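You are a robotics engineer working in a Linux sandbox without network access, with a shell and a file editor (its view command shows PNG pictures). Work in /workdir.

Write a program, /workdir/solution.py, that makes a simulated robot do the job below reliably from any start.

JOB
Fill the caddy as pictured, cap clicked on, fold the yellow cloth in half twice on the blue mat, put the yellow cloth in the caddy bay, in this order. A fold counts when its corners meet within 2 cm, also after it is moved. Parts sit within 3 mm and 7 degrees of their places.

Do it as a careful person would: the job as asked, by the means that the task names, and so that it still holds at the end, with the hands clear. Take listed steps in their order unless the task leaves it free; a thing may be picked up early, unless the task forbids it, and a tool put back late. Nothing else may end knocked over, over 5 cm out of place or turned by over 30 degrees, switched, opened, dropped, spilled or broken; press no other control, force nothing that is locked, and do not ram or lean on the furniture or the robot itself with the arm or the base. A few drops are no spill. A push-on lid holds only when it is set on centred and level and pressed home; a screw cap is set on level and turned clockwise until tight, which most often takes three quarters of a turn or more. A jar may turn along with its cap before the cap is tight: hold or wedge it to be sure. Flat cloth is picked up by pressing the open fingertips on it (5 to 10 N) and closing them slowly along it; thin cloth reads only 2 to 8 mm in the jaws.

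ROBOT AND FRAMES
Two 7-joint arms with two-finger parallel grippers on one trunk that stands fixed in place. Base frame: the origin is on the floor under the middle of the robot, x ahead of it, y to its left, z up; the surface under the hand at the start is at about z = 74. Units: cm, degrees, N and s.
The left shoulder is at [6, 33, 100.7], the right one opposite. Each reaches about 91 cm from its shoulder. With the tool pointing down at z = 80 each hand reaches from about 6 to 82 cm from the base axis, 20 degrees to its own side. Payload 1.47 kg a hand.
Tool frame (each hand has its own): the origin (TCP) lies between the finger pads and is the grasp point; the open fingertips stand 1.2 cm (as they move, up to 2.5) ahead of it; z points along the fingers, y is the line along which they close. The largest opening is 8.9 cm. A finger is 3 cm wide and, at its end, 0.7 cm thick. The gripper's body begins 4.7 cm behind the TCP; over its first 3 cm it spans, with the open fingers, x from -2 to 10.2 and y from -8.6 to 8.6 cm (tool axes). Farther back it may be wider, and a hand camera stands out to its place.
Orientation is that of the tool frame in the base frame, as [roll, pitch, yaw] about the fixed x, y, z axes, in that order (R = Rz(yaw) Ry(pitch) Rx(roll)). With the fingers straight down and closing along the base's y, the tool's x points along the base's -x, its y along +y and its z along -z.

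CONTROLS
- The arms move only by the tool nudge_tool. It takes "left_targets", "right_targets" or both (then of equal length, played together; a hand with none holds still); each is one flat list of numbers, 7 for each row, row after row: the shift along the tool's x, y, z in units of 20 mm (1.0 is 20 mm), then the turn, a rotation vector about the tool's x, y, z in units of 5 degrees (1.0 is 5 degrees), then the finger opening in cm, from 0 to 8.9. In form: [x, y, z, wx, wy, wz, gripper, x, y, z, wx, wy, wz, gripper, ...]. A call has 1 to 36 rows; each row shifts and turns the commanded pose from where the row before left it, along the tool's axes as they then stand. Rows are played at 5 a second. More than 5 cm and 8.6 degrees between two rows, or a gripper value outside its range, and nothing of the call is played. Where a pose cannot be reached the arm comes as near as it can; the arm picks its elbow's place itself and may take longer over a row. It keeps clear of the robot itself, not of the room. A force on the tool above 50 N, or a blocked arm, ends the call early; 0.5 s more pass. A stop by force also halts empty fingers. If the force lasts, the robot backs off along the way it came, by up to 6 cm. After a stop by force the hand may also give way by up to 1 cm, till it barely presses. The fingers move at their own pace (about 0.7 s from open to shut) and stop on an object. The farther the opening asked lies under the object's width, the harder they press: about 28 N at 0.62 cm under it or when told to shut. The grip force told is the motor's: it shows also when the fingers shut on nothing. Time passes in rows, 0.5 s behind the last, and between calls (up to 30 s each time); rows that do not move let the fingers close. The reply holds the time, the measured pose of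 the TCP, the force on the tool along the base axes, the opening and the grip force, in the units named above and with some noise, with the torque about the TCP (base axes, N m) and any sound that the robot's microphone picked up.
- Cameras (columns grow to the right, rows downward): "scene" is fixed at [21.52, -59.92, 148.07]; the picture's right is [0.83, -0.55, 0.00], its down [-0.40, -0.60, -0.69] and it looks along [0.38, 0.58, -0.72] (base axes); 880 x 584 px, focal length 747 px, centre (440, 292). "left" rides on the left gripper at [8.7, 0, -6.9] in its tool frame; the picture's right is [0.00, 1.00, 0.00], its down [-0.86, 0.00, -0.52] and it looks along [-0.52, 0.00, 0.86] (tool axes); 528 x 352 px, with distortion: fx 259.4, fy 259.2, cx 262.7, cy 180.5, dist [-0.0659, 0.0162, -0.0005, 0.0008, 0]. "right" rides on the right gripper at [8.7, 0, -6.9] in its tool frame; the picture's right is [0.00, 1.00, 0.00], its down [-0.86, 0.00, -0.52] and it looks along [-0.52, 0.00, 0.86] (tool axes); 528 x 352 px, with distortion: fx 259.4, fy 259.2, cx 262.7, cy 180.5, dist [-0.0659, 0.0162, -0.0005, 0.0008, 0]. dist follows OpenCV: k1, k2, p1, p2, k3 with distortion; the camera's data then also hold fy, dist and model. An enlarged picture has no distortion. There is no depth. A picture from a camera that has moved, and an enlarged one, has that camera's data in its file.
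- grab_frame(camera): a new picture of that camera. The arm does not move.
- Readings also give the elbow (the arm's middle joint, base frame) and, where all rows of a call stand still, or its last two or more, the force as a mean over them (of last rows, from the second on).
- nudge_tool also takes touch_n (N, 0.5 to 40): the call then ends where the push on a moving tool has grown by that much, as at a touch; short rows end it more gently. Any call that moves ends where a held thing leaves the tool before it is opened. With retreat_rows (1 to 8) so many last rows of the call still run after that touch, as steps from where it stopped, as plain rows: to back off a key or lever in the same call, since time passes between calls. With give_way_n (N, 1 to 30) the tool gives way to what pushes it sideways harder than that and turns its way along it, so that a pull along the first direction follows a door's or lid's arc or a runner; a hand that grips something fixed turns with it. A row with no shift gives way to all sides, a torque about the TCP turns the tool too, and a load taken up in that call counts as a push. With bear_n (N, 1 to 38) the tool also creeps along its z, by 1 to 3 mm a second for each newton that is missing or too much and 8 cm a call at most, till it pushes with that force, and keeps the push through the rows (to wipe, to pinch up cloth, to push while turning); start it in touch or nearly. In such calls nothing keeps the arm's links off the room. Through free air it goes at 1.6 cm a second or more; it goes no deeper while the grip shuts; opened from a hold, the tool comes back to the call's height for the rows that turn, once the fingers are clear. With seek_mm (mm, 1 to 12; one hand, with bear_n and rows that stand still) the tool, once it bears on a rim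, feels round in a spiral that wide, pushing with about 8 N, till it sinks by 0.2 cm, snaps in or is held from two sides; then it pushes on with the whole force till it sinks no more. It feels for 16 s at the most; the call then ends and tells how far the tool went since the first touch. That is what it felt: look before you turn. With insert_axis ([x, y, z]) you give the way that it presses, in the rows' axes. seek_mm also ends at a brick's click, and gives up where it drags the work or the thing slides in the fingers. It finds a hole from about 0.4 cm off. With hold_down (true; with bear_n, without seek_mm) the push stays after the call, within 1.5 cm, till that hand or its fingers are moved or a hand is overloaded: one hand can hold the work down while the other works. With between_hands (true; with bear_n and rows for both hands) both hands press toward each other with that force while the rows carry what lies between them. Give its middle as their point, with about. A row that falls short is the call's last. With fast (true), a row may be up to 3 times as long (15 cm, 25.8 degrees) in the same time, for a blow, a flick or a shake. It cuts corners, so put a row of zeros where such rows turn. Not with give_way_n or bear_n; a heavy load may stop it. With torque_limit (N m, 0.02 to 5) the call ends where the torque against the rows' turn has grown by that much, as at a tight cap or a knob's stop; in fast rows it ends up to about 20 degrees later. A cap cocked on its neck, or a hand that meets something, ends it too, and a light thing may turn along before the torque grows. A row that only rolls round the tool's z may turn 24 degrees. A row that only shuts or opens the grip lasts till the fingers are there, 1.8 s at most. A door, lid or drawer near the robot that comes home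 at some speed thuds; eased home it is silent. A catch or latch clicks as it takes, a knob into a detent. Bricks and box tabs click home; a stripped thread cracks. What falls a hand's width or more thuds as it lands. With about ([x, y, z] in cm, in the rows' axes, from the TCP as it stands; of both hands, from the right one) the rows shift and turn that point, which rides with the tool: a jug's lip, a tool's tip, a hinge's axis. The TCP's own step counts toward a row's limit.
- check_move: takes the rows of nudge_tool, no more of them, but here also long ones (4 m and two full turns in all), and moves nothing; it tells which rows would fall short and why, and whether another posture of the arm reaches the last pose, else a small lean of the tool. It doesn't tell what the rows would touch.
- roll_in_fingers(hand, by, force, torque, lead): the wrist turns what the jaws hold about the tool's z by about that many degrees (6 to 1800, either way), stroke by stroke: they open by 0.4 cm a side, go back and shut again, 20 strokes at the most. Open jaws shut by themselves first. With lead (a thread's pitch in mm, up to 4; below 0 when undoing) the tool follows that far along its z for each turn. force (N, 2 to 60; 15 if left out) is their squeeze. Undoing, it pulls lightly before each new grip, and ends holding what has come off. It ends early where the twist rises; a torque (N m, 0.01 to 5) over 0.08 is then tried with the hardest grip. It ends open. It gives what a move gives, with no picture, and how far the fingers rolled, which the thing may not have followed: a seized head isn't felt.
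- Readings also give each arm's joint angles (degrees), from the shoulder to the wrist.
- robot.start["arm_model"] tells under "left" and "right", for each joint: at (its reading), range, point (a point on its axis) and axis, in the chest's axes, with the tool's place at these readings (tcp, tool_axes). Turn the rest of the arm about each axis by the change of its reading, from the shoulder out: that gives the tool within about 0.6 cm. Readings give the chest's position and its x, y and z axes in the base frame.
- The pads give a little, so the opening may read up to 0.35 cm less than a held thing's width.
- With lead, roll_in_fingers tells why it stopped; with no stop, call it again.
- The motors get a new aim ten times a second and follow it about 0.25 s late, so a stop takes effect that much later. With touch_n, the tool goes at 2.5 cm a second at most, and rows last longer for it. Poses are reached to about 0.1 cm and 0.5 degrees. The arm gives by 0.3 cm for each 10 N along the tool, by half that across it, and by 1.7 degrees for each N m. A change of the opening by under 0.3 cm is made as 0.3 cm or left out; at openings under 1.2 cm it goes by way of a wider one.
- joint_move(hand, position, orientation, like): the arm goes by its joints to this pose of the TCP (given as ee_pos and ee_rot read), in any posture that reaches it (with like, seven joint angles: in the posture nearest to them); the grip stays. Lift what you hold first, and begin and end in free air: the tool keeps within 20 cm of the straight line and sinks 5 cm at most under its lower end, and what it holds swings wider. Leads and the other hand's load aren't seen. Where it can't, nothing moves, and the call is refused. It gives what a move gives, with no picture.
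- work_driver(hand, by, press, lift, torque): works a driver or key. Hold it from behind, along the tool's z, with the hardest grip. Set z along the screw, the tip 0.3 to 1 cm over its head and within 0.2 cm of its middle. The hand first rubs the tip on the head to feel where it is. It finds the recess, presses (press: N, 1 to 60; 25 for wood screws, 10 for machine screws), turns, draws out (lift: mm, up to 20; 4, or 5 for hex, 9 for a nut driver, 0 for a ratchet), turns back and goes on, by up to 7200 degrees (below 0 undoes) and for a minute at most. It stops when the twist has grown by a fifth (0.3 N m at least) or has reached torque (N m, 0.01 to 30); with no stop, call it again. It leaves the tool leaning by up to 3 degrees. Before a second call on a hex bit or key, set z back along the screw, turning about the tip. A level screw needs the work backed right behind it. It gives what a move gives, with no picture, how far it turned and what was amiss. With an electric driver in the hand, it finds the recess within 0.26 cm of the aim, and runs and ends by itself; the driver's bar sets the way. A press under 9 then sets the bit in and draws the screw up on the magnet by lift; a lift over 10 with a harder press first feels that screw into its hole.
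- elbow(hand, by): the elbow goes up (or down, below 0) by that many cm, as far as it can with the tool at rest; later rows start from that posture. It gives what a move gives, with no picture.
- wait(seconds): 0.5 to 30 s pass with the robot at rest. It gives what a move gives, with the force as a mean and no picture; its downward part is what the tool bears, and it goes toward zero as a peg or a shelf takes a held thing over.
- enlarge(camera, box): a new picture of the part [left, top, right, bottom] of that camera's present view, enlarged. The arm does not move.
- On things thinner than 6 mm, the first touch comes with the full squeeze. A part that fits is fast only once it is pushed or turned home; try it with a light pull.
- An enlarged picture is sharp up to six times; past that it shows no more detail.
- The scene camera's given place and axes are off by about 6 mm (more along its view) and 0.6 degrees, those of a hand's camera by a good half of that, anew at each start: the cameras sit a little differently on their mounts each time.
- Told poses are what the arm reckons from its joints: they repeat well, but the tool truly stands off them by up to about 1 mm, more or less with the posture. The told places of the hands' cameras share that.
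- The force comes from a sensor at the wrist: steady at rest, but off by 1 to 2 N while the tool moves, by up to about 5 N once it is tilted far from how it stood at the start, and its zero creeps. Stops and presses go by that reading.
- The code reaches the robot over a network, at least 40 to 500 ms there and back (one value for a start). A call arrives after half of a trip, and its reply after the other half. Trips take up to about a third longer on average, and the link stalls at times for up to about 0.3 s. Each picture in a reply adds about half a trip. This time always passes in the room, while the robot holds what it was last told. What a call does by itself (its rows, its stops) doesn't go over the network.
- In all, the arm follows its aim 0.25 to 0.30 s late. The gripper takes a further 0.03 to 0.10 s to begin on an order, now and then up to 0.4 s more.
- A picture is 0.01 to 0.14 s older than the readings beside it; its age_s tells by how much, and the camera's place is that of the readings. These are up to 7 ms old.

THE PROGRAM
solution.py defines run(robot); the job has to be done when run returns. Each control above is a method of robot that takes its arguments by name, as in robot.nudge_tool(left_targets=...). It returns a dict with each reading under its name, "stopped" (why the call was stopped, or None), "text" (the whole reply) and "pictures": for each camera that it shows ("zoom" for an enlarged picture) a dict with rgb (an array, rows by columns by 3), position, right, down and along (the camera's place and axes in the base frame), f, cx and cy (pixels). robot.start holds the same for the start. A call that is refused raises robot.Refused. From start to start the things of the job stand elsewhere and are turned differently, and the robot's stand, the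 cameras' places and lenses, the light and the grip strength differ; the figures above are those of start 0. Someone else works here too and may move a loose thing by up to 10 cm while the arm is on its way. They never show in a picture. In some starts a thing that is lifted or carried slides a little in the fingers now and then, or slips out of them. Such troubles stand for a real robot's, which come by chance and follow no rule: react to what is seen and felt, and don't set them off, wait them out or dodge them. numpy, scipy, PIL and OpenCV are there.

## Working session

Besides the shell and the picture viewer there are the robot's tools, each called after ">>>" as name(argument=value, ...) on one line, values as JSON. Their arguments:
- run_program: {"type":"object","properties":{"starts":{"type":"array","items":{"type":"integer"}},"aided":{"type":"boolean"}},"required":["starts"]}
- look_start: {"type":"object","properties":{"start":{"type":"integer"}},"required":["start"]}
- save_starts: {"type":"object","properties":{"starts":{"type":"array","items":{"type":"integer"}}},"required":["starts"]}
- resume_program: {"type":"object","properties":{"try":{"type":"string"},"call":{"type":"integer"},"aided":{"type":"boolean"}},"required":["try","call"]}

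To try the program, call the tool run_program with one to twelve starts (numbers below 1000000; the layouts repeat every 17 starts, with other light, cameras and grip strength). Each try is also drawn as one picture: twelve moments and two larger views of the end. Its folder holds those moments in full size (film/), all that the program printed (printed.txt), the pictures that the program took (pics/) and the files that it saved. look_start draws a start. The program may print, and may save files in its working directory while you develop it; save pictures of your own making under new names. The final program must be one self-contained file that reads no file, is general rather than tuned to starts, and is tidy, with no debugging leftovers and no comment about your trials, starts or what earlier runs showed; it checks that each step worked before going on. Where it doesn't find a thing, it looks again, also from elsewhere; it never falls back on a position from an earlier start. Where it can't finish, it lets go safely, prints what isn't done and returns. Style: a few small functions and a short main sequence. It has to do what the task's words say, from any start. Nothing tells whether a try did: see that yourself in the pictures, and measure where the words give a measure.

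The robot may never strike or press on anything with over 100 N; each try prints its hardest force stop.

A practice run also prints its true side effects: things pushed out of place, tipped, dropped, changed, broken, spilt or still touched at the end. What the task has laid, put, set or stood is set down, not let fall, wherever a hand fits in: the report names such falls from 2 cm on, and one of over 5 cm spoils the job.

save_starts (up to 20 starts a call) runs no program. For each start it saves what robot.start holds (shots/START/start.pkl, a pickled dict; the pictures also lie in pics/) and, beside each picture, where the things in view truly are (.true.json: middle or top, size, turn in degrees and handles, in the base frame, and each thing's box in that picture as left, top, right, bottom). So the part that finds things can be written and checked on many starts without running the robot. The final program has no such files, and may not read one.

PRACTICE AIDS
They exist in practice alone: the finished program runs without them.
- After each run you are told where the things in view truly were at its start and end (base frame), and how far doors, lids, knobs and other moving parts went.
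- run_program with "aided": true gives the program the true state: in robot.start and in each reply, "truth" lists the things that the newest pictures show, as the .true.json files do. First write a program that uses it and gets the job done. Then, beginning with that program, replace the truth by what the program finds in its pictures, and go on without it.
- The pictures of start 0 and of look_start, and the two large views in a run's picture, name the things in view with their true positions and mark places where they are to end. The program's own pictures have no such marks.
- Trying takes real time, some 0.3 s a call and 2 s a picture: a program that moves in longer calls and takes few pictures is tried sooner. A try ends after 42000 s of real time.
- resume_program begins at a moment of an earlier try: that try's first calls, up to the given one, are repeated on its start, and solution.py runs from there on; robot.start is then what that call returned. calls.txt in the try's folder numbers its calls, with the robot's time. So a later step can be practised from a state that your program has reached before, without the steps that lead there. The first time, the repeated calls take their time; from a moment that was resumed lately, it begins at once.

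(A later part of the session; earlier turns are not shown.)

View /workdir/tmp/m.png

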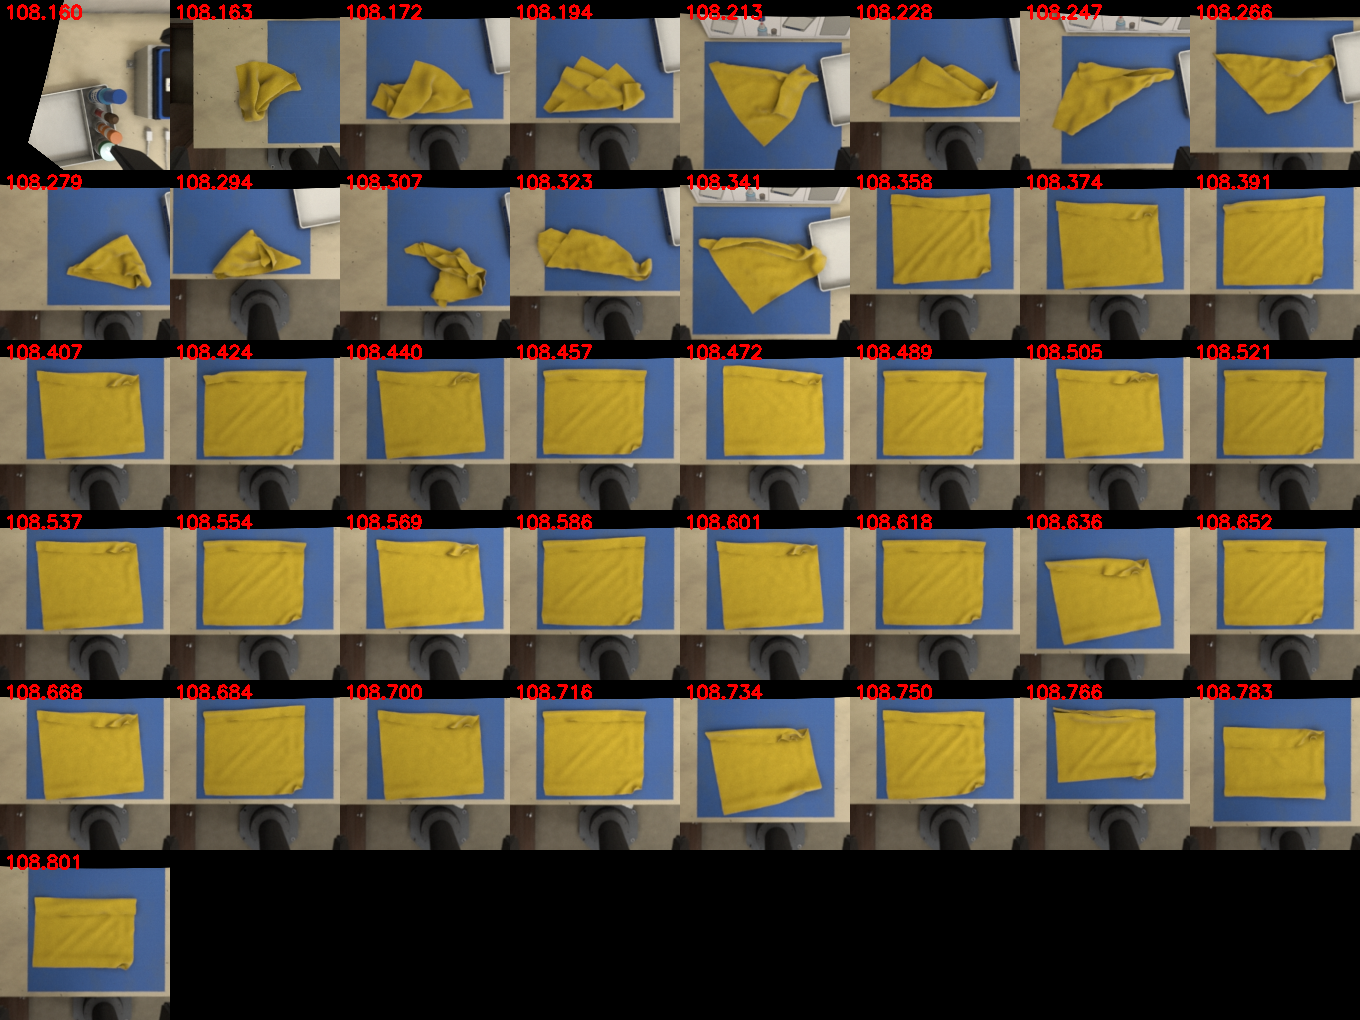

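```bash
cd /workdir; wc -l src/*.py solution.py; ls runs | tail -15; cat src/d_cloth.py
```

```text
   303 src/a_core.py
   293 src/b_find.py
   436 src/c_fill.py
   495 src/d_cloth.py
    27 src/z_main.py
  1510 solution.py
  3064 total
054_start8
054_start9
055_start16
056_start101
056_start102
056_start103
056_start104
056_start105
056_start106
056_start107
056_start108
056_start109
056_start110
056_start111
056_start112


# ---------------------------------------------------------------- handling cloth

SIDE, LAYER = 29.5, 0.13
OVERHANG, BITE = 1.9, 0.5
CLEAR_OF_BODY = 12
Pinch = namedtuple("Pinch", "spot yaw lean")


def see_cloth(bench, z=MAT_TOP + 0.1, distance=46):
    """The cloth's outline, from a picture that has all of it; looks elsewhere if it isn't where it was left."""
    arms = bench.arms
    for elsewhere in ((0, 18), (0, -8), (-5, -25), (5, 28), (8, -30), (-8, 0), (0, 18)):
        hand = "left" if bench.cloth[1] > work_place(bench)[1] + 21 else "right"
        arms.park_all_but(hand)
        cloth = Cloth(arms.look_at(hand, bench.cloth, distance), bench.cloth, z)
        print("  SEE", cloth.middle, "area %.0f w %.2f d %.2f full %.3f turn %.1f" % (cloth.area, cloth.width, cloth.depth, cloth.fullness, cloth.turn), own(arms), arms.reply["time"], time.strftime("%H:%M"), "#%d" % NPIC[0])
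        whole = length(cloth.middle - bench.cloth) < max(0.46 * distance - max(cloth.depth, cloth.width) / 2, 3)
        bench.cloth = cloth.middle if cloth.area > 20 else bench.mat + elsewhere
        if cloth.area > 80 and whole:
            return cloth
    raise Stuck("the cloth was not found")


def is_even(bench, packet, sides, fullness, fringe):
    """Whether the twice folded cloth, just seen, is a square whose upper layers end within so much of its outline."""
    close_up = bench.arms.enlarge(packet.shot, grid(packet.middle, 10.5, 21, packet.z))
    print("  fringe %.2f" % packet.fringe(close_up), own(bench.arms))
    return packet.is_rectangle(sides, sides, fullness) and packet.fringe(close_up) < fringe


def work_place(bench):
    """The near right corner of the square in which the cloth is spread: in reach, and clear of the caddy."""
    near = max(bench.mat[0] - 19, 32)
    x, y, z = bench.obstacles().T
    beside = (x < near + 30) & (z > TABLE + 1) & (y < bench.mat[1]) & (x < bench.mat[0] + 18)
    room = np.where(x > near + 21, 2.5, np.where(z > TABLE + 5, 6.5, 3))
    return np.array([near, np.max(y + room, where=beside, initial=max(bench.mat[1] - 17.5, near - 54, -8))])


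def pinch_at(hand, spot, yaw):
    """A pinch that is in reach; it leans only along its ridge, so that both fingertips bear alike."""
    outward = angle(spot - SHOULDER[hand][:2])
    return Pinch(spot, outward + wrap(yaw - outward), lean_to_reach(hand, at(spot, MAT_TOP + 5), heading(yaw)))


def is_free(bench, hand, pinch):
    """Whether the pinch lies on the table, suits the arm and leaves the hand room."""
    axes = tool_axes(pinch.yaw, pinch.lean)
    return (pinch.spot[0] > bench.edge + 2.3 and abs(pinch.yaw - angle(pinch.spot - SHOULDER[hand][:2])) < 160
            and length(pinch.lean) < 36 and clearance(bench.obstacles(), at(pinch.spot, MAT_TOP) - 2.4 * axes[:, 2], axes, 4) > 0)


def ways_down(pinches, opening=4, height=LAYER):
    """The waypoints that set the open fingertips on the cloth; leaning ones bear with a corner."""
    ways = {}
    for hand, (spot, yaw, lean) in pinches.items():
        axes = tool_axes(yaw, lean)
        middle = spot + unit(lean) * min(length(lean) / 8, 1)
        point = at(middle, MAT_TOP + height + 0.1 + 1.5 * abs(axes[2, 0])) - axes[:, 2] * fingertip(opening - 1)
        ways[hand] = [dict(p=point + 9 * UP, yaw=yaw, lean=lean, grip=opening), dict(p=point + 0.9 * UP), dict(p=point)]
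    return ways


def press_on_cloth(arms, pinches, force=7, **fingers):
    arms.park_all_but(*pinches)
    arms.move(ways_down(pinches, **fingers))
    arms.move({hand: [{}] * 4 for hand in pinches}, bear_n=force)


def has_cloth(arms, hand):
    return arms.grip[hand] == 0 and arms.width(hand) > 0.8 * LAYER


def check_hold(arms, hands):
    if not all(has_cloth(arms, hand) for hand in hands):
        raise Upset("the cloth is not in the fingers")


def pinch_up(arms, pinches, height):
    """Pinches a ridge of cloth with each hand and lifts it."""
    press_on_cloth(arms, pinches)
    arms.move({hand: [dict(grip=0)] for hand in pinches})
    arms.move({hand: [dict(z=arms.position(hand)[2] + 1.5), {}] for hand in pinches}, step=1)
    print("  pinched", W(arms, pinches), own(arms))
    check_hold(arms, pinches)
    arms.move({hand: [arms.above(hand, arms.position(hand)[2] + height)] for hand in pinches}, step=2.5)


def release(bench, hands, shift):
    arms = bench.arms
    bench.touched = np.mean([arms.position(hand)[:2] for hand in hands], 0)
    arms.move({hand: [dict(grip=2), dict(p=arms.position(hand) + at(shift, 1), grip=4), arms.above(hand, TABLE + 10)]
               for hand in hands}, step=3)


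def carry_between(arms, middle, span, stops, yaws=(90, 90), **options):
    """Takes both hands, span apart, through stops: how far ahead of the middle, how high and how turned."""
    ways = {}
    for hand, side, yaw in zip(HANDS, (0.5, -0.5), yaws):
        ways[hand] = []
        for x, z, turn in stops:
            point = placed([x, side * span, TABLE + z], np.r_[middle, turn])
            lean = lean_to_reach(hand, point, None if turn else AHEAD)
            ways[hand].append(dict(p=point - at(lean, 0) * 0.045, yaw=yaw + turn, lean=lean))
    arms.move(ways, **options)
    check_hold(arms, HANDS)


def lay_out(bench, hand):
    """Lifts the cloth that hangs from this hand clear of everything and draws it out on the mat."""
    arms, corner = bench.arms, work_place(bench)
    first, last = ((23, 44), (9, 4)) if hand == "left" else ((4, 16), (22, 6))
    points = at(corner + first, TABLE + 37), at(corner + last, TABLE + 4)
    arms.go(hand, arms.above(hand, TABLE + 40), *[dict(p=point, yaw=25, lean=lean_to_reach(hand, point)) for point in points], step=3.5)
    release(bench, [hand], (0, 0))
    bench.cloth = corner + np.add(first, last) / 2 - (0, 3)


def let_cloth_go(bench):
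    """After a mishap: opens and clears the hands; one that holds the cloth aloft lays it out first."""
    arms = bench.arms
    keeper = next((hand for hand in HANDS if has_cloth(arms, hand) and arms.position(hand)[2] > TABLE + 8), None)
    for hand in HANDS:
        if hand != keeper:
            arms.go(hand, dict(z=arms.position(hand)[2] + 0.5), dict(grip=max(arms.grip[hand], 4)), {})
    arms.park_all_but(keeper)
    if keeper:
        lay_out(bench, keeper)


# ---------------------------------------------------------------- spreading the cloth

def drag_corner(bench, pinch):
    """Slides a corner of the heap over the mat, which draws an edge out of the heap."""
    print("DRAG", pinch, work_place(bench))
    press_on_cloth(bench.arms, {"left": pinch})
    bench.arms.go("left", dict(xy=work_place(bench) + (4, 3.5), yaw=25, lean=UPRIGHT), step=2.5, bear_n=6)
    bench.arms.rise("left")
    bench.cloth = work_place(bench) + (11, SIDE / 2)


def draw_out(bench, cloth, chance):
    """Picks the cloth up by a corner far from where it was last held, or else by its middle, and lays it out."""
    grips = [(length(cloth.ring[index] - bench.touched) / 10 - abs(cloth.angles[index] - 90) / 40, *cloth.grip_at(index, way))
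             for index in cloth.corners if cloth.angles[index] < 160 for way in (1, -1)]
    grips += [(-9, cloth.middle, along) for along in (AHEAD, LEFT)]
    plans = []
    for (score, spot, along), hand, way in product(grips, HANDS, (1, -1)):
        pinch = pinch_at(hand, spot, angle(along * way))
        awkward = length(pinch.lean) / 25 + abs(pinch.yaw - 25) / 300 + max(abs(spot[1] - SHOULDER[hand][1]) - 40, 0) / 10
        awkward += hand == "right"
        plans.append((score - awkward + chance(), hand, pinch))
    for _, hand, pinch in sorted(plans, key=lambda plan: -plan[0]):
        if is_free(bench, hand, pinch):
            print("DRAW", hand, pinch)
            pinch_up(bench.arms, {hand: pinch}, 3)
            return lay_out(bench, hand)
    raise Stuck("the cloth lies out of reach")


def corner_pinch(hand, cloth, corner, way):
    """A pinch along the edge that leaves this corner (if out of reach, along its other edge) and the yaw to carry it in."""
    spot, along = cloth.grip_at(corner, way)
    pinch = pinch_at(hand, spot, angle(-along if hand == "left" else along))
    spot, along = cloth.grip_at(corner, -way)
    other = pinch_at(hand, spot, pinch.yaw - 90 + (angle(along) - pinch.yaw) % 180 - 90)
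    return (other, 0) if length(pinch.lean) > max(length(other.lean), 12) else (pinch, 90)


def doubt_about_edge(cloth, first, second, facing):
    """How unlikely it is that these two corners, anticlockwise, have one whole edge of the cloth between them."""
    chord = cloth.ring[second] - cloth.ring[first]
    span, path = length(chord), (second - first) % len(cloth.ring) * cloth.STEP
    if not 16 < span < 32 or path > len(cloth.ring) * cloth.STEP / 2 + 3 or cloth.angles[[first, second]].max() > 160:
        return np.inf
    odd = np.maximum(abs(cloth.angles[[first, second]] - 95) - 10, 0).sum() / 60
    return odd + max((29 - span) / 23, 3.5 * (span - 30.3), 0) + (path - span) / 7 + 1.5 * across(unit(chord)) @ heading(facing)


def keep_apart(pinches):
    """Whether the nearer hand stays clear of the arm that reaches past it."""
    chord, far = pinches["left"].spot - pinches["right"].spot, max(HANDS, key=lambda hand: pinches[hand].spot[0])
    beside = chord @ across(unit(pinches[far].spot - SHOULDER[far][:2]))
    return length(chord) > 18 and beside > 10 or length(chord) > 23.5 and beside > 2


def plan_spread(bench, cloth, facing, chance):
    """Pinches at both ends of an edge, best of one that faces this way, and the yaws to carry them in; or None."""
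    plans = []
    for first, second in product(cloth.corners, repeat=2):
        doubt = doubt_about_edge(cloth, first, second, facing)
        if doubt < 4:
            right, left = sorted(((first, 1), (second, -1)), key=lambda end: cloth.ring[end[0]] @ (0.6, 1))
            pinches, yaws = zip(corner_pinch("left", cloth, *left), corner_pinch("right", cloth, *right))
            plans.append((doubt + sum(length(pinch.lean) for pinch in pinches) / 25 + chance(), pinches, yaws))
    for _, pinches, yaws in sorted(plans, key=lambda plan: plan[0]):
        chord, by_hand = pinches[0].spot - pinches[1].spot, dict(zip(HANDS, pinches))
        askew = max(abs(wrap(pinch.yaw + 90 - yaw - angle(chord))) for pinch, yaw in zip(pinches, yaws))
        roomy = keep_apart(by_hand) and askew < 75 and all(is_free(bench, *one) for one in by_hand.items())
        if roomy and bench.arms.can(ways_down(by_hand)):
            print("SPREAD", facing, "doubt %.2f" % _, pinches, yaws, length(chord))
            return by_hand, yaws


def spread(bench, pinches, yaws, reach):
    """Lifts the cloth by one edge, pulls that taut and lays it out so far away from the robot."""
    arms, middle = bench.arms, work_place(bench) + (0, SIDE / 2)
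    pinch_up(arms, pinches, 5)
    bench.cloth = middle + (11, 0)
    carry_between(arms, middle, min(length(pinches["left"].spot - pinches["right"].spot), 25), [(3, 31, 0)], yaws, step=3.5)
    carry_between(arms, middle, SIDE, [(3, 31, 0)], yaws, step=0.4, touch_n=1.5)
    span = arms.position("left")[1] - arms.position("right")[1] - 0.8
    print("  taut", span, own(arms))
    carry_between(arms, middle, min(span, SIDE - 2), [(-3, 28.5, 0), (20, 13, 0), (reach, 3.8, 0)], yaws, step=2.5)
    release(bench, HANDS, AHEAD)


def is_flat(cloth):
    """Whether the cloth lies spread with its near corners out; its far edge may be turned over."""
    corners = [seen_from(np.r_[cloth.middle, cloth.turn], cloth.ring[cloth.corner(cloth.turn + way * 135)])
               - np.array([-cloth.depth, way * cloth.width]) / 2 for way in (1, -1)]
    return cloth.is_rectangle((28.6, 30.6), (24.3, 30.6), 0.935) and length(corners).max() < 1.7


def corner_to_drag(bench, cloth):
    """Where to press on the near right corner of a loose heap that lies well to the left, or None."""
    spot, along = cloth.grip_at(cloth.corner(-135), 1)
    pinch = pinch_at("left", spot - 0.6 * along, angle(along))
    if cloth.area < 240 and cloth.fullness < 0.8 and spot[1] > work_place(bench)[1] + 13 and is_free(bench, "left", pinch):
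        return pinch


def best_facing(cloth):
    """Which way the edge faces that is best lifted next: the near one, unless the cloth is turned over along two sides or one."""
    if cloth.area > 480 and max(cloth.width, cloth.depth) < 28.6:
        return -90
    return 90 if cloth.width < cloth.depth - 2 else 180


def open_further(bench, cloth, last, stale, chance):
    """Makes the move that should open the cloth most, given the last one; tells which it was."""
    corner = corner_to_drag(bench, cloth)
    if corner and last is not draw_out:
        drag_corner(bench, corner)
        return drag_corner
    packed = cloth.area < 480 and cloth.fullness > 0.9
    hung_short = last is draw_out and length(cloth.ring - bench.touched).max() < 26
    facing = -60 if last in (drag_corner, draw_out) else best_facing(cloth)
    print("  extent %.1f" % length(cloth.ring - bench.touched).max())
    bench.arms.park_all_but("right")
    plan = None if stale or packed or hung_short else plan_spread(bench, cloth, facing, chance)
    if plan:
        spread(bench, *plan, 24.5 if cloth.area > 600 else 26.5)
        return spread
    draw_out(bench, cloth, chance)
    return draw_out


def flatten(bench, dice):
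    """Spreads the cloth on the mat, going by what each look shows, and tells its outline when it lies flat."""
    last, in_vain, skew = None, 0, 0.1
    for turn in range(40):
        cloth = see_cloth(bench)
        if is_flat(cloth):
            print("  skew %.2f" % cloth.skew())
            if cloth.skew() < skew:
                return cloth
            skew += 0.6
        ROUNDS[0] += 1
        if ROUNDS[0] > PARAM.get("rounds", 99): raise Stuck("too many rounds")
        in_vain = in_vain * (last in (spread, None)) + (1.5 if cloth.area < 480 else 1) if cloth.area < 690 else 0
        try:
            last = open_further(bench, cloth, last, in_vain > 4.4, lambda: dice.normal() * min(0.1 * turn + 0.05, 0.5))
        except Upset as upset:
            print("UPSET", upset, W(bench.arms), own(bench.arms))
            let_cloth_go(bench)
            last = None
    raise Stuck("the cloth could not be spread")


# ---------------------------------------------------------------- folding the cloth and laying it in the bay

def fold_once(bench, cloth):
    """Pinches up the middles of both side edges, so that the halves hang together, and lays them down to the left."""
    arms, pinches = bench.arms, {}
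    for hand, way in zip(HANDS, (-1, 1)):
        corner = cloth.corner(cloth.turn - way * 135)
        forward = unit(cloth.walk(corner, way * SIDE / 2) - cloth.walk(corner, way * 1))
        spot = cloth.ring[corner] + forward * (SIDE / 2 - 0.42) + way * across(forward) * 1.5
        pinches[hand] = pinch_at(hand, spot, angle(across(forward)))
    print("FOLD1", pinches)
    arms.park("right")
    pinch_up(arms, pinches, 12.5)
    span = length(arms.position("left") - arms.position("right")) + 0.6
    middle = np.array([bench.edge + 1.8 + SIDE / 2, max(work_place(bench)[1], 0) + SIDE / 2 + 1])
    bench.cloth = middle - (0, SIDE / 4)
    carry_between(arms, middle, span, [(3, 19, turn) for turn in range(0, -91, -15)], step=2.5)
    carry_between(arms, middle, span, [(17.5, 17.5, -90), (17.5, 17, -90)], step=2)
    print("  hangs", own(arms))
    carry_between(arms, middle, span, [(16.5, 16.2, -90), (13, 15, -90)], step=1.5)
    carry_between(arms, middle, span, [(9, 12.5, -90), (4, 8, -90), (0, 3.4, -90)], step=2)
    release(bench, HANDS, 0.8 * LEFT)
    strip = see_cloth(bench)
    if not strip.is_rectangle((14, 15.3), (29.2, 30.8), 0.94):
        raise Upset("the first fold is not even")
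    return strip


def slide(bench, middle, turn, goal, spin, layers):
    """Presses on the folded cloth, which lies so turned, slides its middle to the goal and spins it there."""
    arms, back = bench.arms, unit(SHOULDER["left"][:2] - middle)
    spot = middle + back * next((cm for cm in range(3) if reaches("left", at(middle + back * cm, MAT_TOP + 5), UPRIGHT)), 3)
    press_on_cloth(arms, {"left": pinch_at("left", spot, turn + 90)}, 4, opening=6.5, height=layers * LAYER)
    offset = arms.state("left")[:2] - middle
    print("SLIDE", middle, turn, goal, spin, arms.state("left")[:6])
    stops = [dict(xy=placed(offset, np.r_[goal, part]), yaw=90 + turn + part) for part in (0, spin / 2, spin)]
    arms.go("left", *stops, {}, step=1, bear_n=4)
    arms.rise("left")
    bench.cloth = goal


def bring_to_edge(bench, cloth, layers, depth, y):
    """Slides the folded cloth till it lies square at this y with its near end just over the table's edge; tells its pose."""
    aim = bench.edge - OVERHANG + SIDE / layers
    for _ in range(6):
        middle = cloth.middle + heading(cloth.turn) * (cloth.depth - depth) / 2
        if abs(middle[0] - aim) < 0.35 and abs(cloth.turn) < 3:
            return np.r_[middle, cloth.turn]
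        slide(bench, middle, cloth.turn, np.array([aim + 0.25 * np.sign(aim - middle[0]), y]), -cloth.turn, layers)
        cloth = see_cloth(bench, MAT_TOP + layers * 0.1, 28 + 28 / layers)
        if not cloth.is_rectangle((13.8, 16.4), (depth - 2.2, depth + 0.8), 0.87):
            break
    raise Upset("the cloth does not lie square at the table's edge")


def by_fingertip(point, yaw, lean, opening=0):
    """The waypoint that brings the lower fingertip to this point."""
    axes = tool_axes(yaw, lean)
    upward = axes[:, 1] * np.sign(axes[2, 1])
    return dict(p=point + upward * opening / 2 - axes[:, 2] * fingertip(opening), yaw=yaw, lean=lean, grip=opening)


def hang_at(hand, point, yaw, inward, tilt=0):
    """The waypoint for the shut fingertips at this point; they lean at least so far inward, and more to be in reach."""
    axis = inward if inward @ unit(point[:2] - SHOULDER[hand][:2]) > 0.5 else None
    rough = by_fingertip(point, yaw, lean_to_reach(hand, point + 2.4 * UP, axis, inward * tilt))
    return by_fingertip(point, yaw, lean_to_reach(hand, rough["p"] + (1, 0, 0), axis, inward * tilt))


def under_edge(edge, y, tilt):
    """Waypoints that bring one finger down in front of the table and up under the cloth that hangs over its edge."""
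    opening, under = 3.1 / np.sin(np.radians(tilt)), min(1.2 * np.tan(np.radians(tilt)) - 1.6, -0.55)
    stops = [(-3, 7, opening), (-3, -2.1, opening), (under, -2.1, opening), (under, -0.7, opening)]
    stops += [(-0.4, 0.6, gap) for gap in np.linspace(opening, 1.8, 5)]
    return [by_fingertip(np.array([edge + x, y, TABLE + z]), 90, AHEAD * tilt, gap) for x, z, gap in stops]


def flattest_tilt(bench, hand, y):
    """How far the hand can lean at the table's edge before its arm meets the robot's body."""
    return next((tilt for tilt in (45, 40, 37, 35, 33, 31, 28, 25) if bench.arms.can({hand: under_edge(bench.edge - 1.2, y, tilt)})), 22)


def grip_at_edge(bench, hand, y, layers):
    """Grips the cloth where it hangs over the table's edge; False if the fingers don't get its layers."""
    arms = bench.arms
    arms.park_all_but(hand)
    arms.rise(hand)
    arms.go(hand, by_fingertip(np.array([bench.edge + 3, y, CARRY - 2]), 90, AHEAD * 10, 6))
    way = under_edge(bench.edge, y, flattest_tilt(bench, hand, y))
    print("EDGE", hand, y, round(way[0]["lean"][0]), own(arms))
    arms.go(hand, *way[:2], step=3)
    arms.go(hand, *way[2:], {}, step=0.8)
    print("  under", arms.force(hand), own(arms))
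    arms.go(hand, dict(grip=0))
    print("  gripped", W(arms, [hand]), own(arms))
    if 1.4 * LAYER < arms.width(hand) < (layers + 1.8) * LAYER:
        arms.go(hand, dict(p=arms.position(hand) + (2, 0, 3)), step=1.5)
        print("  freed", W(arms, [hand]), own(arms))
        return True
    arms.go(hand, *way[::-1], step=1.5)
    return False


def take_over_edge(bench, cloth, layers, hand, aside):
    """Takes all layers of the folded cloth by its near end, so far right of its middle; tells the pose it lay in."""
    depth, y = cloth.depth, cloth.middle[1]
    if hand == "left":
        y = min(y, max(on_caddy(CADDY_POINTS, bench.caddy)[:, 1].max() + SIDE / 4 + 0.8, CLEAR_OF_BODY))
    for _ in range(3):
        pose = bring_to_edge(bench, cloth, layers, depth, y)
        if grip_at_edge(bench, hand, placed([-SIDE / layers, -aside], pose)[1], layers):
            return pose
        cloth = see_cloth(bench, MAT_TOP + layers * 0.1, 28 + 28 / layers)
    raise Upset("the cloth could not be taken at the table's edge")


def slip_out(arms, hand, outward):
    """Opens the hand and draws its outer finger out from under the cloth's edge."""
    point = arms.position(hand)
    arms.go(hand, *[dict(p=point + at(outward * 0.5, 0.25) * gap, grip=gap) for gap in (1.3, 1.8, 2.3)], {}, step=0.6)
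    arms.go(hand, arms.above(hand, TABLE + 12), step=2.5)


def pat_down(bench, spot):
    """Presses on the twice folded cloth at this spot near its corners, where the upper layers may stand up."""
    arms, press = bench.arms, best_of(presses_on(bench.obstacles(), spot + UP * 4 * LAYER))
    bench.touched = spot[:2]
    print("PAT", press, own(arms))
    if press.score > 0:
        arms.park_all_but("right")
        arms.go("right", dict(over(press, TABLE + 16), grip=0), dict(z=press.point[2] + 2))
        arms.go("right", dict(p=press.point), {}, dict(z=press.point[2] + 2), step=1)
        print("  patted", own(arms))


def fold_again(bench, strip, slack):
    """Takes the strip by its near end and lays that on its far end."""
    arms, hand, aside = bench.arms, "left" if bench.edge > 37 else "right", 1.7
    pose = take_over_edge(bench, strip, 2, hand, aside)
    end = pose[0] - bench.edge + BITE - 0.85
    stops = [(4.5 - end, 4, 20, 0), (0, 5, 0, 1), (7, 5, -5, 2), (end - 2, 3.3, -10, 2), (end, 2.1, -20, 2)]
    way = [hang_at(hand, placed([x, -aside, TABLE + z], pose), 90 + turns * pose[2], AHEAD, tilt) for x, z, tilt, turns in stops]
    bench.cloth = placed([SIDE / 4, 0], pose)
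    arms.go(hand, *way, step=1.5)
    print("  placed", W(arms, [hand]), arms.state(hand)[:6], own(arms))
    check_hold(arms, [hand])
    slip_out(arms, hand, AHEAD)
    pat_down(bench, placed([SIDE / 2 - 2.5, 2.5 - SIDE / 4, MAT_TOP], pose))
    packet = see_cloth(bench, MAT_TOP + 0.4, 34)
    print("PACKET pose", pose, "strip", strip.depth, strip.width, "extent", seen_from(pose, packet.ring).min(0), seen_from(pose, packet.ring).max(0), own(arms))
    overshoot = -seen_from(pose, packet.ring)[:, 0].min()
    if overshoot > 0.3 + slack or not is_even(bench, packet, (14, 15.6 + slack), 0.92 - slack / 20, 1.35 + slack):
        raise Upset("the second fold is not even")
    return packet


def turn_open_side(bench, packet):
    """Turns the twice folded cloth on the mat so that its open side faces the robot."""
    slide(bench, packet.middle, packet.turn, np.array([bench.edge + 11, packet.middle[1] + 1.5]), -90 - packet.turn, 4)
    return see_cloth(bench, MAT_TOP + 0.4, 34)


def way_into_bay(bench, aside):
    """Waypoints that take the hanging packet over the bay, down in it and taut back across; and the way inward."""
    bay, hanging = on_caddy([0, BAY, FLOOR], bench.caddy), SIDE / 2 - OVERHANG + BITE
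    outward = angle(bay - SHOULDER["right"])
    yaw = outward + 55 + min(wrap(bench.caddy[2] + np.array([0, 90, 180]) - outward + 35), key=abs)
    inward, end = heading(yaw - 90), SIDE / 4 - hanging + 1.35
    stops = [(6.1, hanging + 14, 0), (6.1, hanging + 3, 0), (7, hanging + 1.2, 0), (8.3, hanging + 1, 0), (8.3, hanging + 0.4, 0),
             (3, hanging - 1, 8), (end + 2, 0.62 * hanging, 18), (end, 4.5, 26), (end, 1.6, 30)]
    line = bay - at(heading(yaw), 0) * (aside - 0.7)
    return [hang_at("right", line + at(inward * x, z), yaw, inward, tilt) for x, z, tilt in stops], inward


def lay_in_bay(bench, packet, slack):
    """Takes the twice folded cloth by its open near side, close to its corners, and draws it down into the bay."""
    arms, aside = bench.arms, 3
    bench.follow(arms.look_at("right", bench.caddy[:2], 38))
    y = take_over_edge(bench, packet, 4, "right", aside)[1] - aside
    arms.go("right", *[hang_at("right", np.array([bench.edge + x, y, TABLE + z]), 90, AHEAD, tilt)
                       for x, z, tilt in ((4, 7, 25), (6, 12, 10), (7, 28, 0))], step=2)
    arms.go("right", way_into_bay(bench, aside)[0][0], step=3)
    print("  over", W(arms, ["right"]), arms.state("right")[:6], own(arms), bench.caddy)
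    check_hold(arms, ["right"])
    seen = bench.follow(arms.look("right"))
    print("  caddy", seen, bench.caddy, truth(arms, "white caddy"))
    way, inward = way_into_bay(bench, aside)
    bench.cloth = on_caddy([0, BAY, FLOOR], bench.caddy)[:2]
    arms.go("right", *way[:2], {}, {}, step=3)
    arms.go("right", *way[2:], step=1.5)
    print("  laid", W(arms, ["right"]), arms.state("right")[:6], own(arms))
    slip_out(arms, "right", -inward)
    pat_down(bench, at(bench.cloth - (inward + across(inward)) * (SIDE / 4 - 2.7), FLOOR))
    packet = see_cloth(bench, FLOOR + 0.4, 34)
    bench.follow(packet.shot)
    off = seen_from(bench.caddy, packet.middle) - (0, BAY)
    print("BAY off", off, "inward", (packet.middle - on_caddy([0, BAY, FLOOR], bench.caddy)[:2]) @ np.array([inward, across(inward)]).T, own(arms))
    if abs(off).max() > 2.5 + slack or not is_even(bench, packet, (13.5 - slack, 16.2 + slack), 0.88 - slack / 20, 1.2 + slack):
        raise Upset("the cloth does not lie folded in the bay")


def fold_and_stow(bench):
    """Folds the cloth twice and lays it in the bay; where a step turns out amiss, spreads it and begins again."""
    dice = np.random.default_rng(0)
    for attempt in range(PARAM.get("attempts", 6)):
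        try:
            strip = fold_once(bench, flatten(bench, dice))
            packet = fold_again(bench, strip, 0.15 * attempt)
            return lay_in_bay(bench, turn_open_side(bench, packet), 0.15 * attempt)
        except Upset as upset:
            print("UPSET", upset, W(bench.arms), own(bench.arms))
            let_cloth_go(bench)
    raise Stuck("the cloth does not lie folded in the bay")
```

```bash
cd /workdir; cat src/z_main.py; cat src/a_core.py
```

```text
# ---------------------------------------------------------------- the job

def clear_hands(arms):
    """Lowers whatever a hand still holds till it bears, lets go and parks both hands."""
    for hand in HANDS:
        if arms.width(hand) > arms.grip[hand] + 1.4 * LAYER:
            arms.go(hand, dict(z=TABLE + 3), step=1.5, touch_n=3)
            arms.go(hand, dict(grip=min(arms.width(hand) + 2, OPEN)), {})
    arms.park_all_but()


def run(robot):
    arms = Arms(robot)
    undone = ["filling the caddy", "folding the cloth twice and laying it in the bay"]
    try:
        bench = Bench(arms)
        for step in (fill_caddy, fold_and_stow):
            step(bench)
            undone.pop(0)
    except Exception as trouble:
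        print(f"Not done: {'; '.join(undone)} ({trouble})")
    try:
        clear_hands(arms)
    except (Upset, robot.Refused) as trouble:
        print(f"The hands may not be clear ({trouble})")
"""Fill the cleaning caddy, fold the yellow cloth twice on the blue mat and lay it in the caddy's bay.

Units are cm, degrees and N, in the base frame.  A hand's attitude is a yaw (where its camera side
points) and a lean (a level vector, in degrees, toward which the fingertips swing out).
"""
import re
from collections import namedtuple
from contextlib import suppress
from itertools import product

import cv2
import numpy as np
from scipy.ndimage import gaussian_filter1d, maximum_filter1d, minimum_filter1d
from scipy.optimize import least_squares
from scipy.spatial.transform import Rotation

TABLE = 74.0
HANDS = ("left", "right")
SHOULDER = {"left": np.array([6, 33, 100.7]), "right": np.array([6, -33, 100.7])}
WRIST_BACK, WRIST_REACH = 24, 68.5
OPEN, GIVE = 8.9, 0.042
CARRY = TABLE + 19
PARK = {"left": np.array([35, 46, 104.0]), "right": np.array([42, -24, 104.0])}
CAMERA, CLEAR_SIGHT = np.array([8.7, 0, -6.9]), np.array([-0.33, 0, 0.944])
UPRIGHT = np.zeros(2)
AHEAD, LEFT, UP = np.array([1.0, 0]), np.array([0, 1.0]), np.array([0, 0, 1.0])


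class Stuck(Exception):
    """A step could not be finished."""


class Upset(Exception):
    """A move was cut short by a knock, a slip or the arm's reach."""


# ---------------------------------------------------------------- geometry

def at(xy, z):
    return np.array([xy[0], xy[1], z], float)


def at_level(vectors):
    return np.c_[vectors, np.zeros(len(vectors))]


def length(v):
    return np.linalg.norm(v, axis=-1)


def unit(v):
    return v / np.maximum(length(v), 1e-9)[..., None]


def angle(v):
    return np.degrees(np.arctan2(v[1], v[0]))


def heading(degrees):
    return np.stack([np.cos(np.radians(degrees)), np.sin(np.radians(degrees))], -1)


def sloping(degrees, slope):
    """Unit vectors with these headings and this upward part."""
    return at_level(heading(degrees)) * np.sqrt(1 - slope ** 2) + UP * slope


def wrap(degrees):
    return (degrees + 180) % 360 - 180


def across(v):
    """The level vector turned a quarter turn to the left."""
    return np.stack([-v[..., 1], v[..., 0]], -1)


def placed(points, pose):
    """Points given in a frame that stands at pose (x, y, yaw), in the base frame."""
    out = np.array(points, float)
    ahead = heading(pose[2])
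    out[..., :2] = pose[:2] + out[..., :1] * ahead + out[..., 1:2] * across(ahead)
    return out


def seen_from(pose, points):
    """The x and y of these points in a frame that stands at pose."""
    ahead = heading(pose[2])
    return (points[..., :2] - pose[:2]) @ np.stack([ahead, across(ahead)], -1)


def tool_axes(yaw, lean):
    swing = Rotation.from_rotvec([lean[1], -lean[0], 0], degrees=True)
    return (swing * Rotation.from_euler("xyz", [180, 0, yaw], degrees=True)).as_matrix()


def attitude(axes):
    """The yaw and lean of these tool axes."""
    lean = unit(axes[:2, 2]) * np.degrees(np.arccos(np.clip(-axes[2, 2], -1, 1)))
    return -angle((tool_axes(0, lean).T @ axes)[:, 0]), lean


def fingertip(opening):
    """How far the fingertips stand ahead of the TCP."""
    return 5.5 * np.sqrt(1 - ((opening / 2 - 0.9) / 5.5) ** 2) - 3


def reaches(hand, point, lean):
    wrist = point - WRIST_BACK * tool_axes(0, lean)[:, 2] - SHOULDER[hand]
    return length(wrist) <= WRIST_REACH


def lean_to_reach(hand, point, axis=None, lean=UPRIGHT):
    """This lean with the least added (along axis, else away from the shoulder) that brings the point within reach."""
    outward = unit(point[:2] - SHOULDER[hand][:2])
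    axis = outward if axis is None else axis * np.sign(axis @ outward)
    return lean + axis * next((tilt for tilt in range(40) if reaches(hand, point, lean + axis * tilt)), 40)


# ---------------------------------------------------------------- pictures

class Shot:
    """A picture with its camera; mount (3 shifts, 3 turns) corrects the camera's told place, cast its colours."""

    def __init__(self, picture, mount, cast=1):
        self.picture, self.cast = picture, cast
        self.rgb = np.ascontiguousarray(picture["rgb"], np.float32)
        self.remount(mount)

    def remount(self, mount):
        axes = np.array([self.picture[name] for name in ("right", "down", "along")], float)
        self.eye = np.array(self.picture["position"], float) + mount[:3] @ axes
        self.axes = Rotation.from_rotvec(mount[3:], degrees=True).as_matrix() @ axes

    def pixel(self, points):
        seen = (points - self.eye) @ self.axes.T
        x, y = np.moveaxis(np.clip(seen[..., :2] / np.maximum(seen[..., 2:], 0.1), -1.6, 1.6), -1, 0)
        k1, k2, p1, p2, k3 = self.picture.get("dist", [0] * 5)
        r2 = x * x + y * y
        gain = 1 + r2 * (k1 + r2 * (k2 + r2 * k3))
        x, y = (x * gain + 2 * p1 * x * y + p2 * (r2 + 2 * x * x),
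                y * gain + 2 * p2 * x * y + p1 * (r2 + 2 * y * y))
        f = self.picture["f"]
        return np.stack([self.picture["cx"] + f * x, self.picture["cy"] + self.picture.get("fy", f) * y], -1)

    def colour(self, points):
        """The colours at these points; black outside the picture."""
        pixels = self.pixel(points).astype(np.float32).reshape(-1, 2)
        padded = np.resize(pixels, (len(pixels) // 1000 + 1, 1000, 2))
        colours = cv2.remap(self.rgb, padded, None, cv2.INTER_LINEAR).reshape(-1, 3)
        return colours[:len(pixels)].reshape(points.shape) / self.cast


def grid(centre, half, step, z):
    """Points on a level square, indexed by x, then y."""
    offsets = np.arange(-half, half + step / 2, step)
    x, y = np.meshgrid(centre[0] + offsets, centre[1] + offsets, indexing="ij")
    return np.stack([x, y, np.full_like(x, z)], -1)


def has_colour(rgb, hue, spread, saturation):
    hsv = cv2.cvtColor(np.ascontiguousarray(rgb, np.float32).reshape(-1, 1, 3), cv2.COLOR_RGB2HSV).reshape(rgb.shape)
    return (abs(wrap(hsv[..., 0] - hue)) < spread) & (hsv[..., 1] > saturation) & (hsv[..., 2] > 30)


# ---------------------------------------------------------------- arms

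class Arms:
    """Moves the hands through waypoints: dicts with any of p, xy, z, yaw, lean and grip."""

    FIELDS = {"p": slice(0, 3), "xy": slice(0, 2), "z": 2, "yaw": 3, "lean": slice(4, 6), "grip": 6}

    def __init__(self, robot):
        self.robot, self.reply = robot, robot.start
        self.grip = {hand: min(self.width(hand), OPEN) for hand in HANDS}
        self.mount, self.cast = {hand: np.zeros(6) for hand in HANDS}, {hand: 1 for hand in HANDS}
        self.aimed, self.clicked, self.watching = {}, False, None

    def position(self, hand):
        return np.array(self.reply[hand + "_ee_pos"], float)

    def width(self, hand):
        return self.reply[hand + "_gripper_width"]

    def force(self, hand):
        return np.array(self.reply[hand + "_wrist_force"], float)

    def state(self, hand):
        """x, y, z, yaw, lean (2) and grip that the next row starts from."""
        if hand in self.aimed:
            return self.aimed[hand].copy()
        yaw, lean = attitude(Rotation.from_euler("xyz", self.reply[hand + "_ee_rot"], degrees=True).as_matrix())
        wound = self.reply[hand + "_joint angles"][6] * (1 if hand == "left" else -1)
        wound += angle(self.position(hand) - SHOULDER[hand])
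        return np.r_[self.position(hand), wound + wrap(yaw - wound), lean, self.grip[hand]]

    def _path(self, ways, step, turn=7):
        now = {hand: self.state(hand) for hand in ways}
        path = {hand: [] for hand in ways}
        for waypoints in zip(*ways.values()):
            goal = {hand: now[hand].copy() for hand in ways}
            for hand, waypoint in zip(ways, waypoints):
                for name, value in waypoint.items():
                    goal[hand][self.FIELDS[name]] = value
            gaps = [goal[hand] - now[hand] for hand in ways]
            count = int(max(max(length(gap[:3]) / step, length(gap[3:6]) / turn) for gap in gaps)) + 1
            for hand in ways:
                states = np.linspace(now[hand], goal[hand], count + 1)[1:]
                states[:, 6] = goal[hand][6]
                path[hand] += list(states)
            now = goal
        return path

    def _rows(self, hand, states):
        rows, before = [], self.state(hand)
        for state in states:
            axes = tool_axes(before[3], before[4:6])
            turn = Rotation.from_matrix(axes.T @ tool_axes(state[3], state[4:6])).as_rotvec(degrees=True)
            rows += [*(state[:3] - before[:3]) @ axes / 2, *turn / 5, state[6]]
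            before = state
        return [float(number) for number in rows]

    def move(self, ways, step=4.5, **options):
        """Plays the hands' waypoints together; False if a touch that was asked for ended the move."""
        path = self._path(ways, step)
        for first in range(0, len(next(iter(path.values()))), 36):
            piece = {hand: states[first:first + 36] for hand, states in path.items()}
            rows = {hand + "_targets": self._rows(hand, states) for hand, states in piece.items()}
            self.reply = self.robot.nudge_tool(**rows, **options)
            self.clicked |= re.search("heard:.*(snap|click)", self.reply["text"]) is not None
            for hand, states in piece.items():
                self.grip[hand], self.aimed[hand] = states[-1][6], states[-1]
                pressing = length(self.force(hand)) > 4 and length(self.position(hand) - states[-1][:3]) < 3
                if self.reply["stopped"] or "bear_n" in options or not pressing:
                    del self.aimed[hand]
                if "bear_n" in options and not self.reply["stopped"]:
                    self.aimed[hand] = self.state(hand) - np.eye(7)[2] * GIVE * options["bear_n"]
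            if self.reply["stopped"]:
                if "seek_mm" in options or "touch_n" in options and "as much as was asked" in self.reply["stopped"]:
                    return False
                raise Upset(self.reply["stopped"])
            if "out of reach" in self.reply["text"] and any(length(self.position(hand) - piece[hand][-1][:3]) > 3 for hand in piece):
                raise Upset("a hand fell short")
        return True

    def go(self, hand, *waypoints, **options):
        return self.move({hand: waypoints}, **options)

    def can(self, ways):
        """Whether the hands would get through these waypoints."""
        rows = {hand + "_targets": self._rows(hand, states) for hand, states in self._path(ways, 9, 14).items()}
        return "fall short" not in self.robot.check_move(**rows)["text"]

    def unwind(self, hand):
        """Goes to the hand's parking place with the elbow up and the wrist in the middle of its range."""
        swing = float(angle(PARK[hand] - SHOULDER[hand])) * (-1 if hand == "left" else 1)
        self.aimed.pop(hand, None)
        try:
            self.reply = self.robot.joint_move(hand=hand, position=PARK[hand].tolist(), orientation=[180, 0, 0],
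                                               like=[swing, 0, 0, 115, 0, 65, swing])
        except self.robot.Refused:
            self.go(hand, dict(p=PARK[hand], yaw=0, lean=UPRIGHT))

    def look(self, hand):
        self.watching = hand
        return Shot(self.robot.grab_frame(camera=hand)["pictures"][hand], self.mount[hand], self.cast[hand])

    def enlarge(self, shot, points):
        """An enlarged picture of these points in the last shot."""
        hand, pixels = self.watching, np.clip(shot.pixel(points.reshape(-1, 3)), 0, shot.rgb.shape[1::-1])
        box = [int(number) for number in (*pixels.min(0), *pixels.max(0))]
        return Shot(self.robot.enlarge(camera=hand, box=box)["pictures"]["zoom"], self.mount[hand], self.cast[hand])

    def look_at(self, hand, xy, distance=44, yaw=0):
        """A picture from that far off, with xy in the middle of what the fingers leave free."""
        for tilt in range(45):
            lean = heading(yaw) * 15 + unit(xy - SHOULDER[hand][:2]) * tilt
            point = at(xy, TABLE) - tool_axes(yaw, lean) @ (CAMERA + distance * CLEAR_SIGHT)
            if reaches(hand, point, lean):
                break
        self.rise(hand)
        self.go(hand, dict(p=point, yaw=yaw, lean=lean, grip=OPEN))
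        return self.look(hand)

    def above(self, hand, z):
        """The waypoint over the hand's place, at least this high."""
        point = at(self.position(hand), max(self.position(hand)[2], z))
        return dict(p=point, lean=lean_to_reach(hand, point, lean=self.state(hand)[4:6]))

    def rise(self, hand):
        if self.position(hand)[2] < CARRY - 1:
            self.go(hand, self.above(hand, CARRY))

    def park(self, hand):
        self.rise(hand)
        if length(self.position(hand) - PARK[hand]) > 1:
            self.go(hand, dict(p=PARK[hand], yaw=0, lean=UPRIGHT, grip=OPEN))
            if abs(self.reply[hand + "_joint angles"][2]) > 15:
                self.unwind(hand)

    def park_all_but(self, *busy):
        for hand in HANDS:
            if hand not in busy:
                self.park(hand)
```

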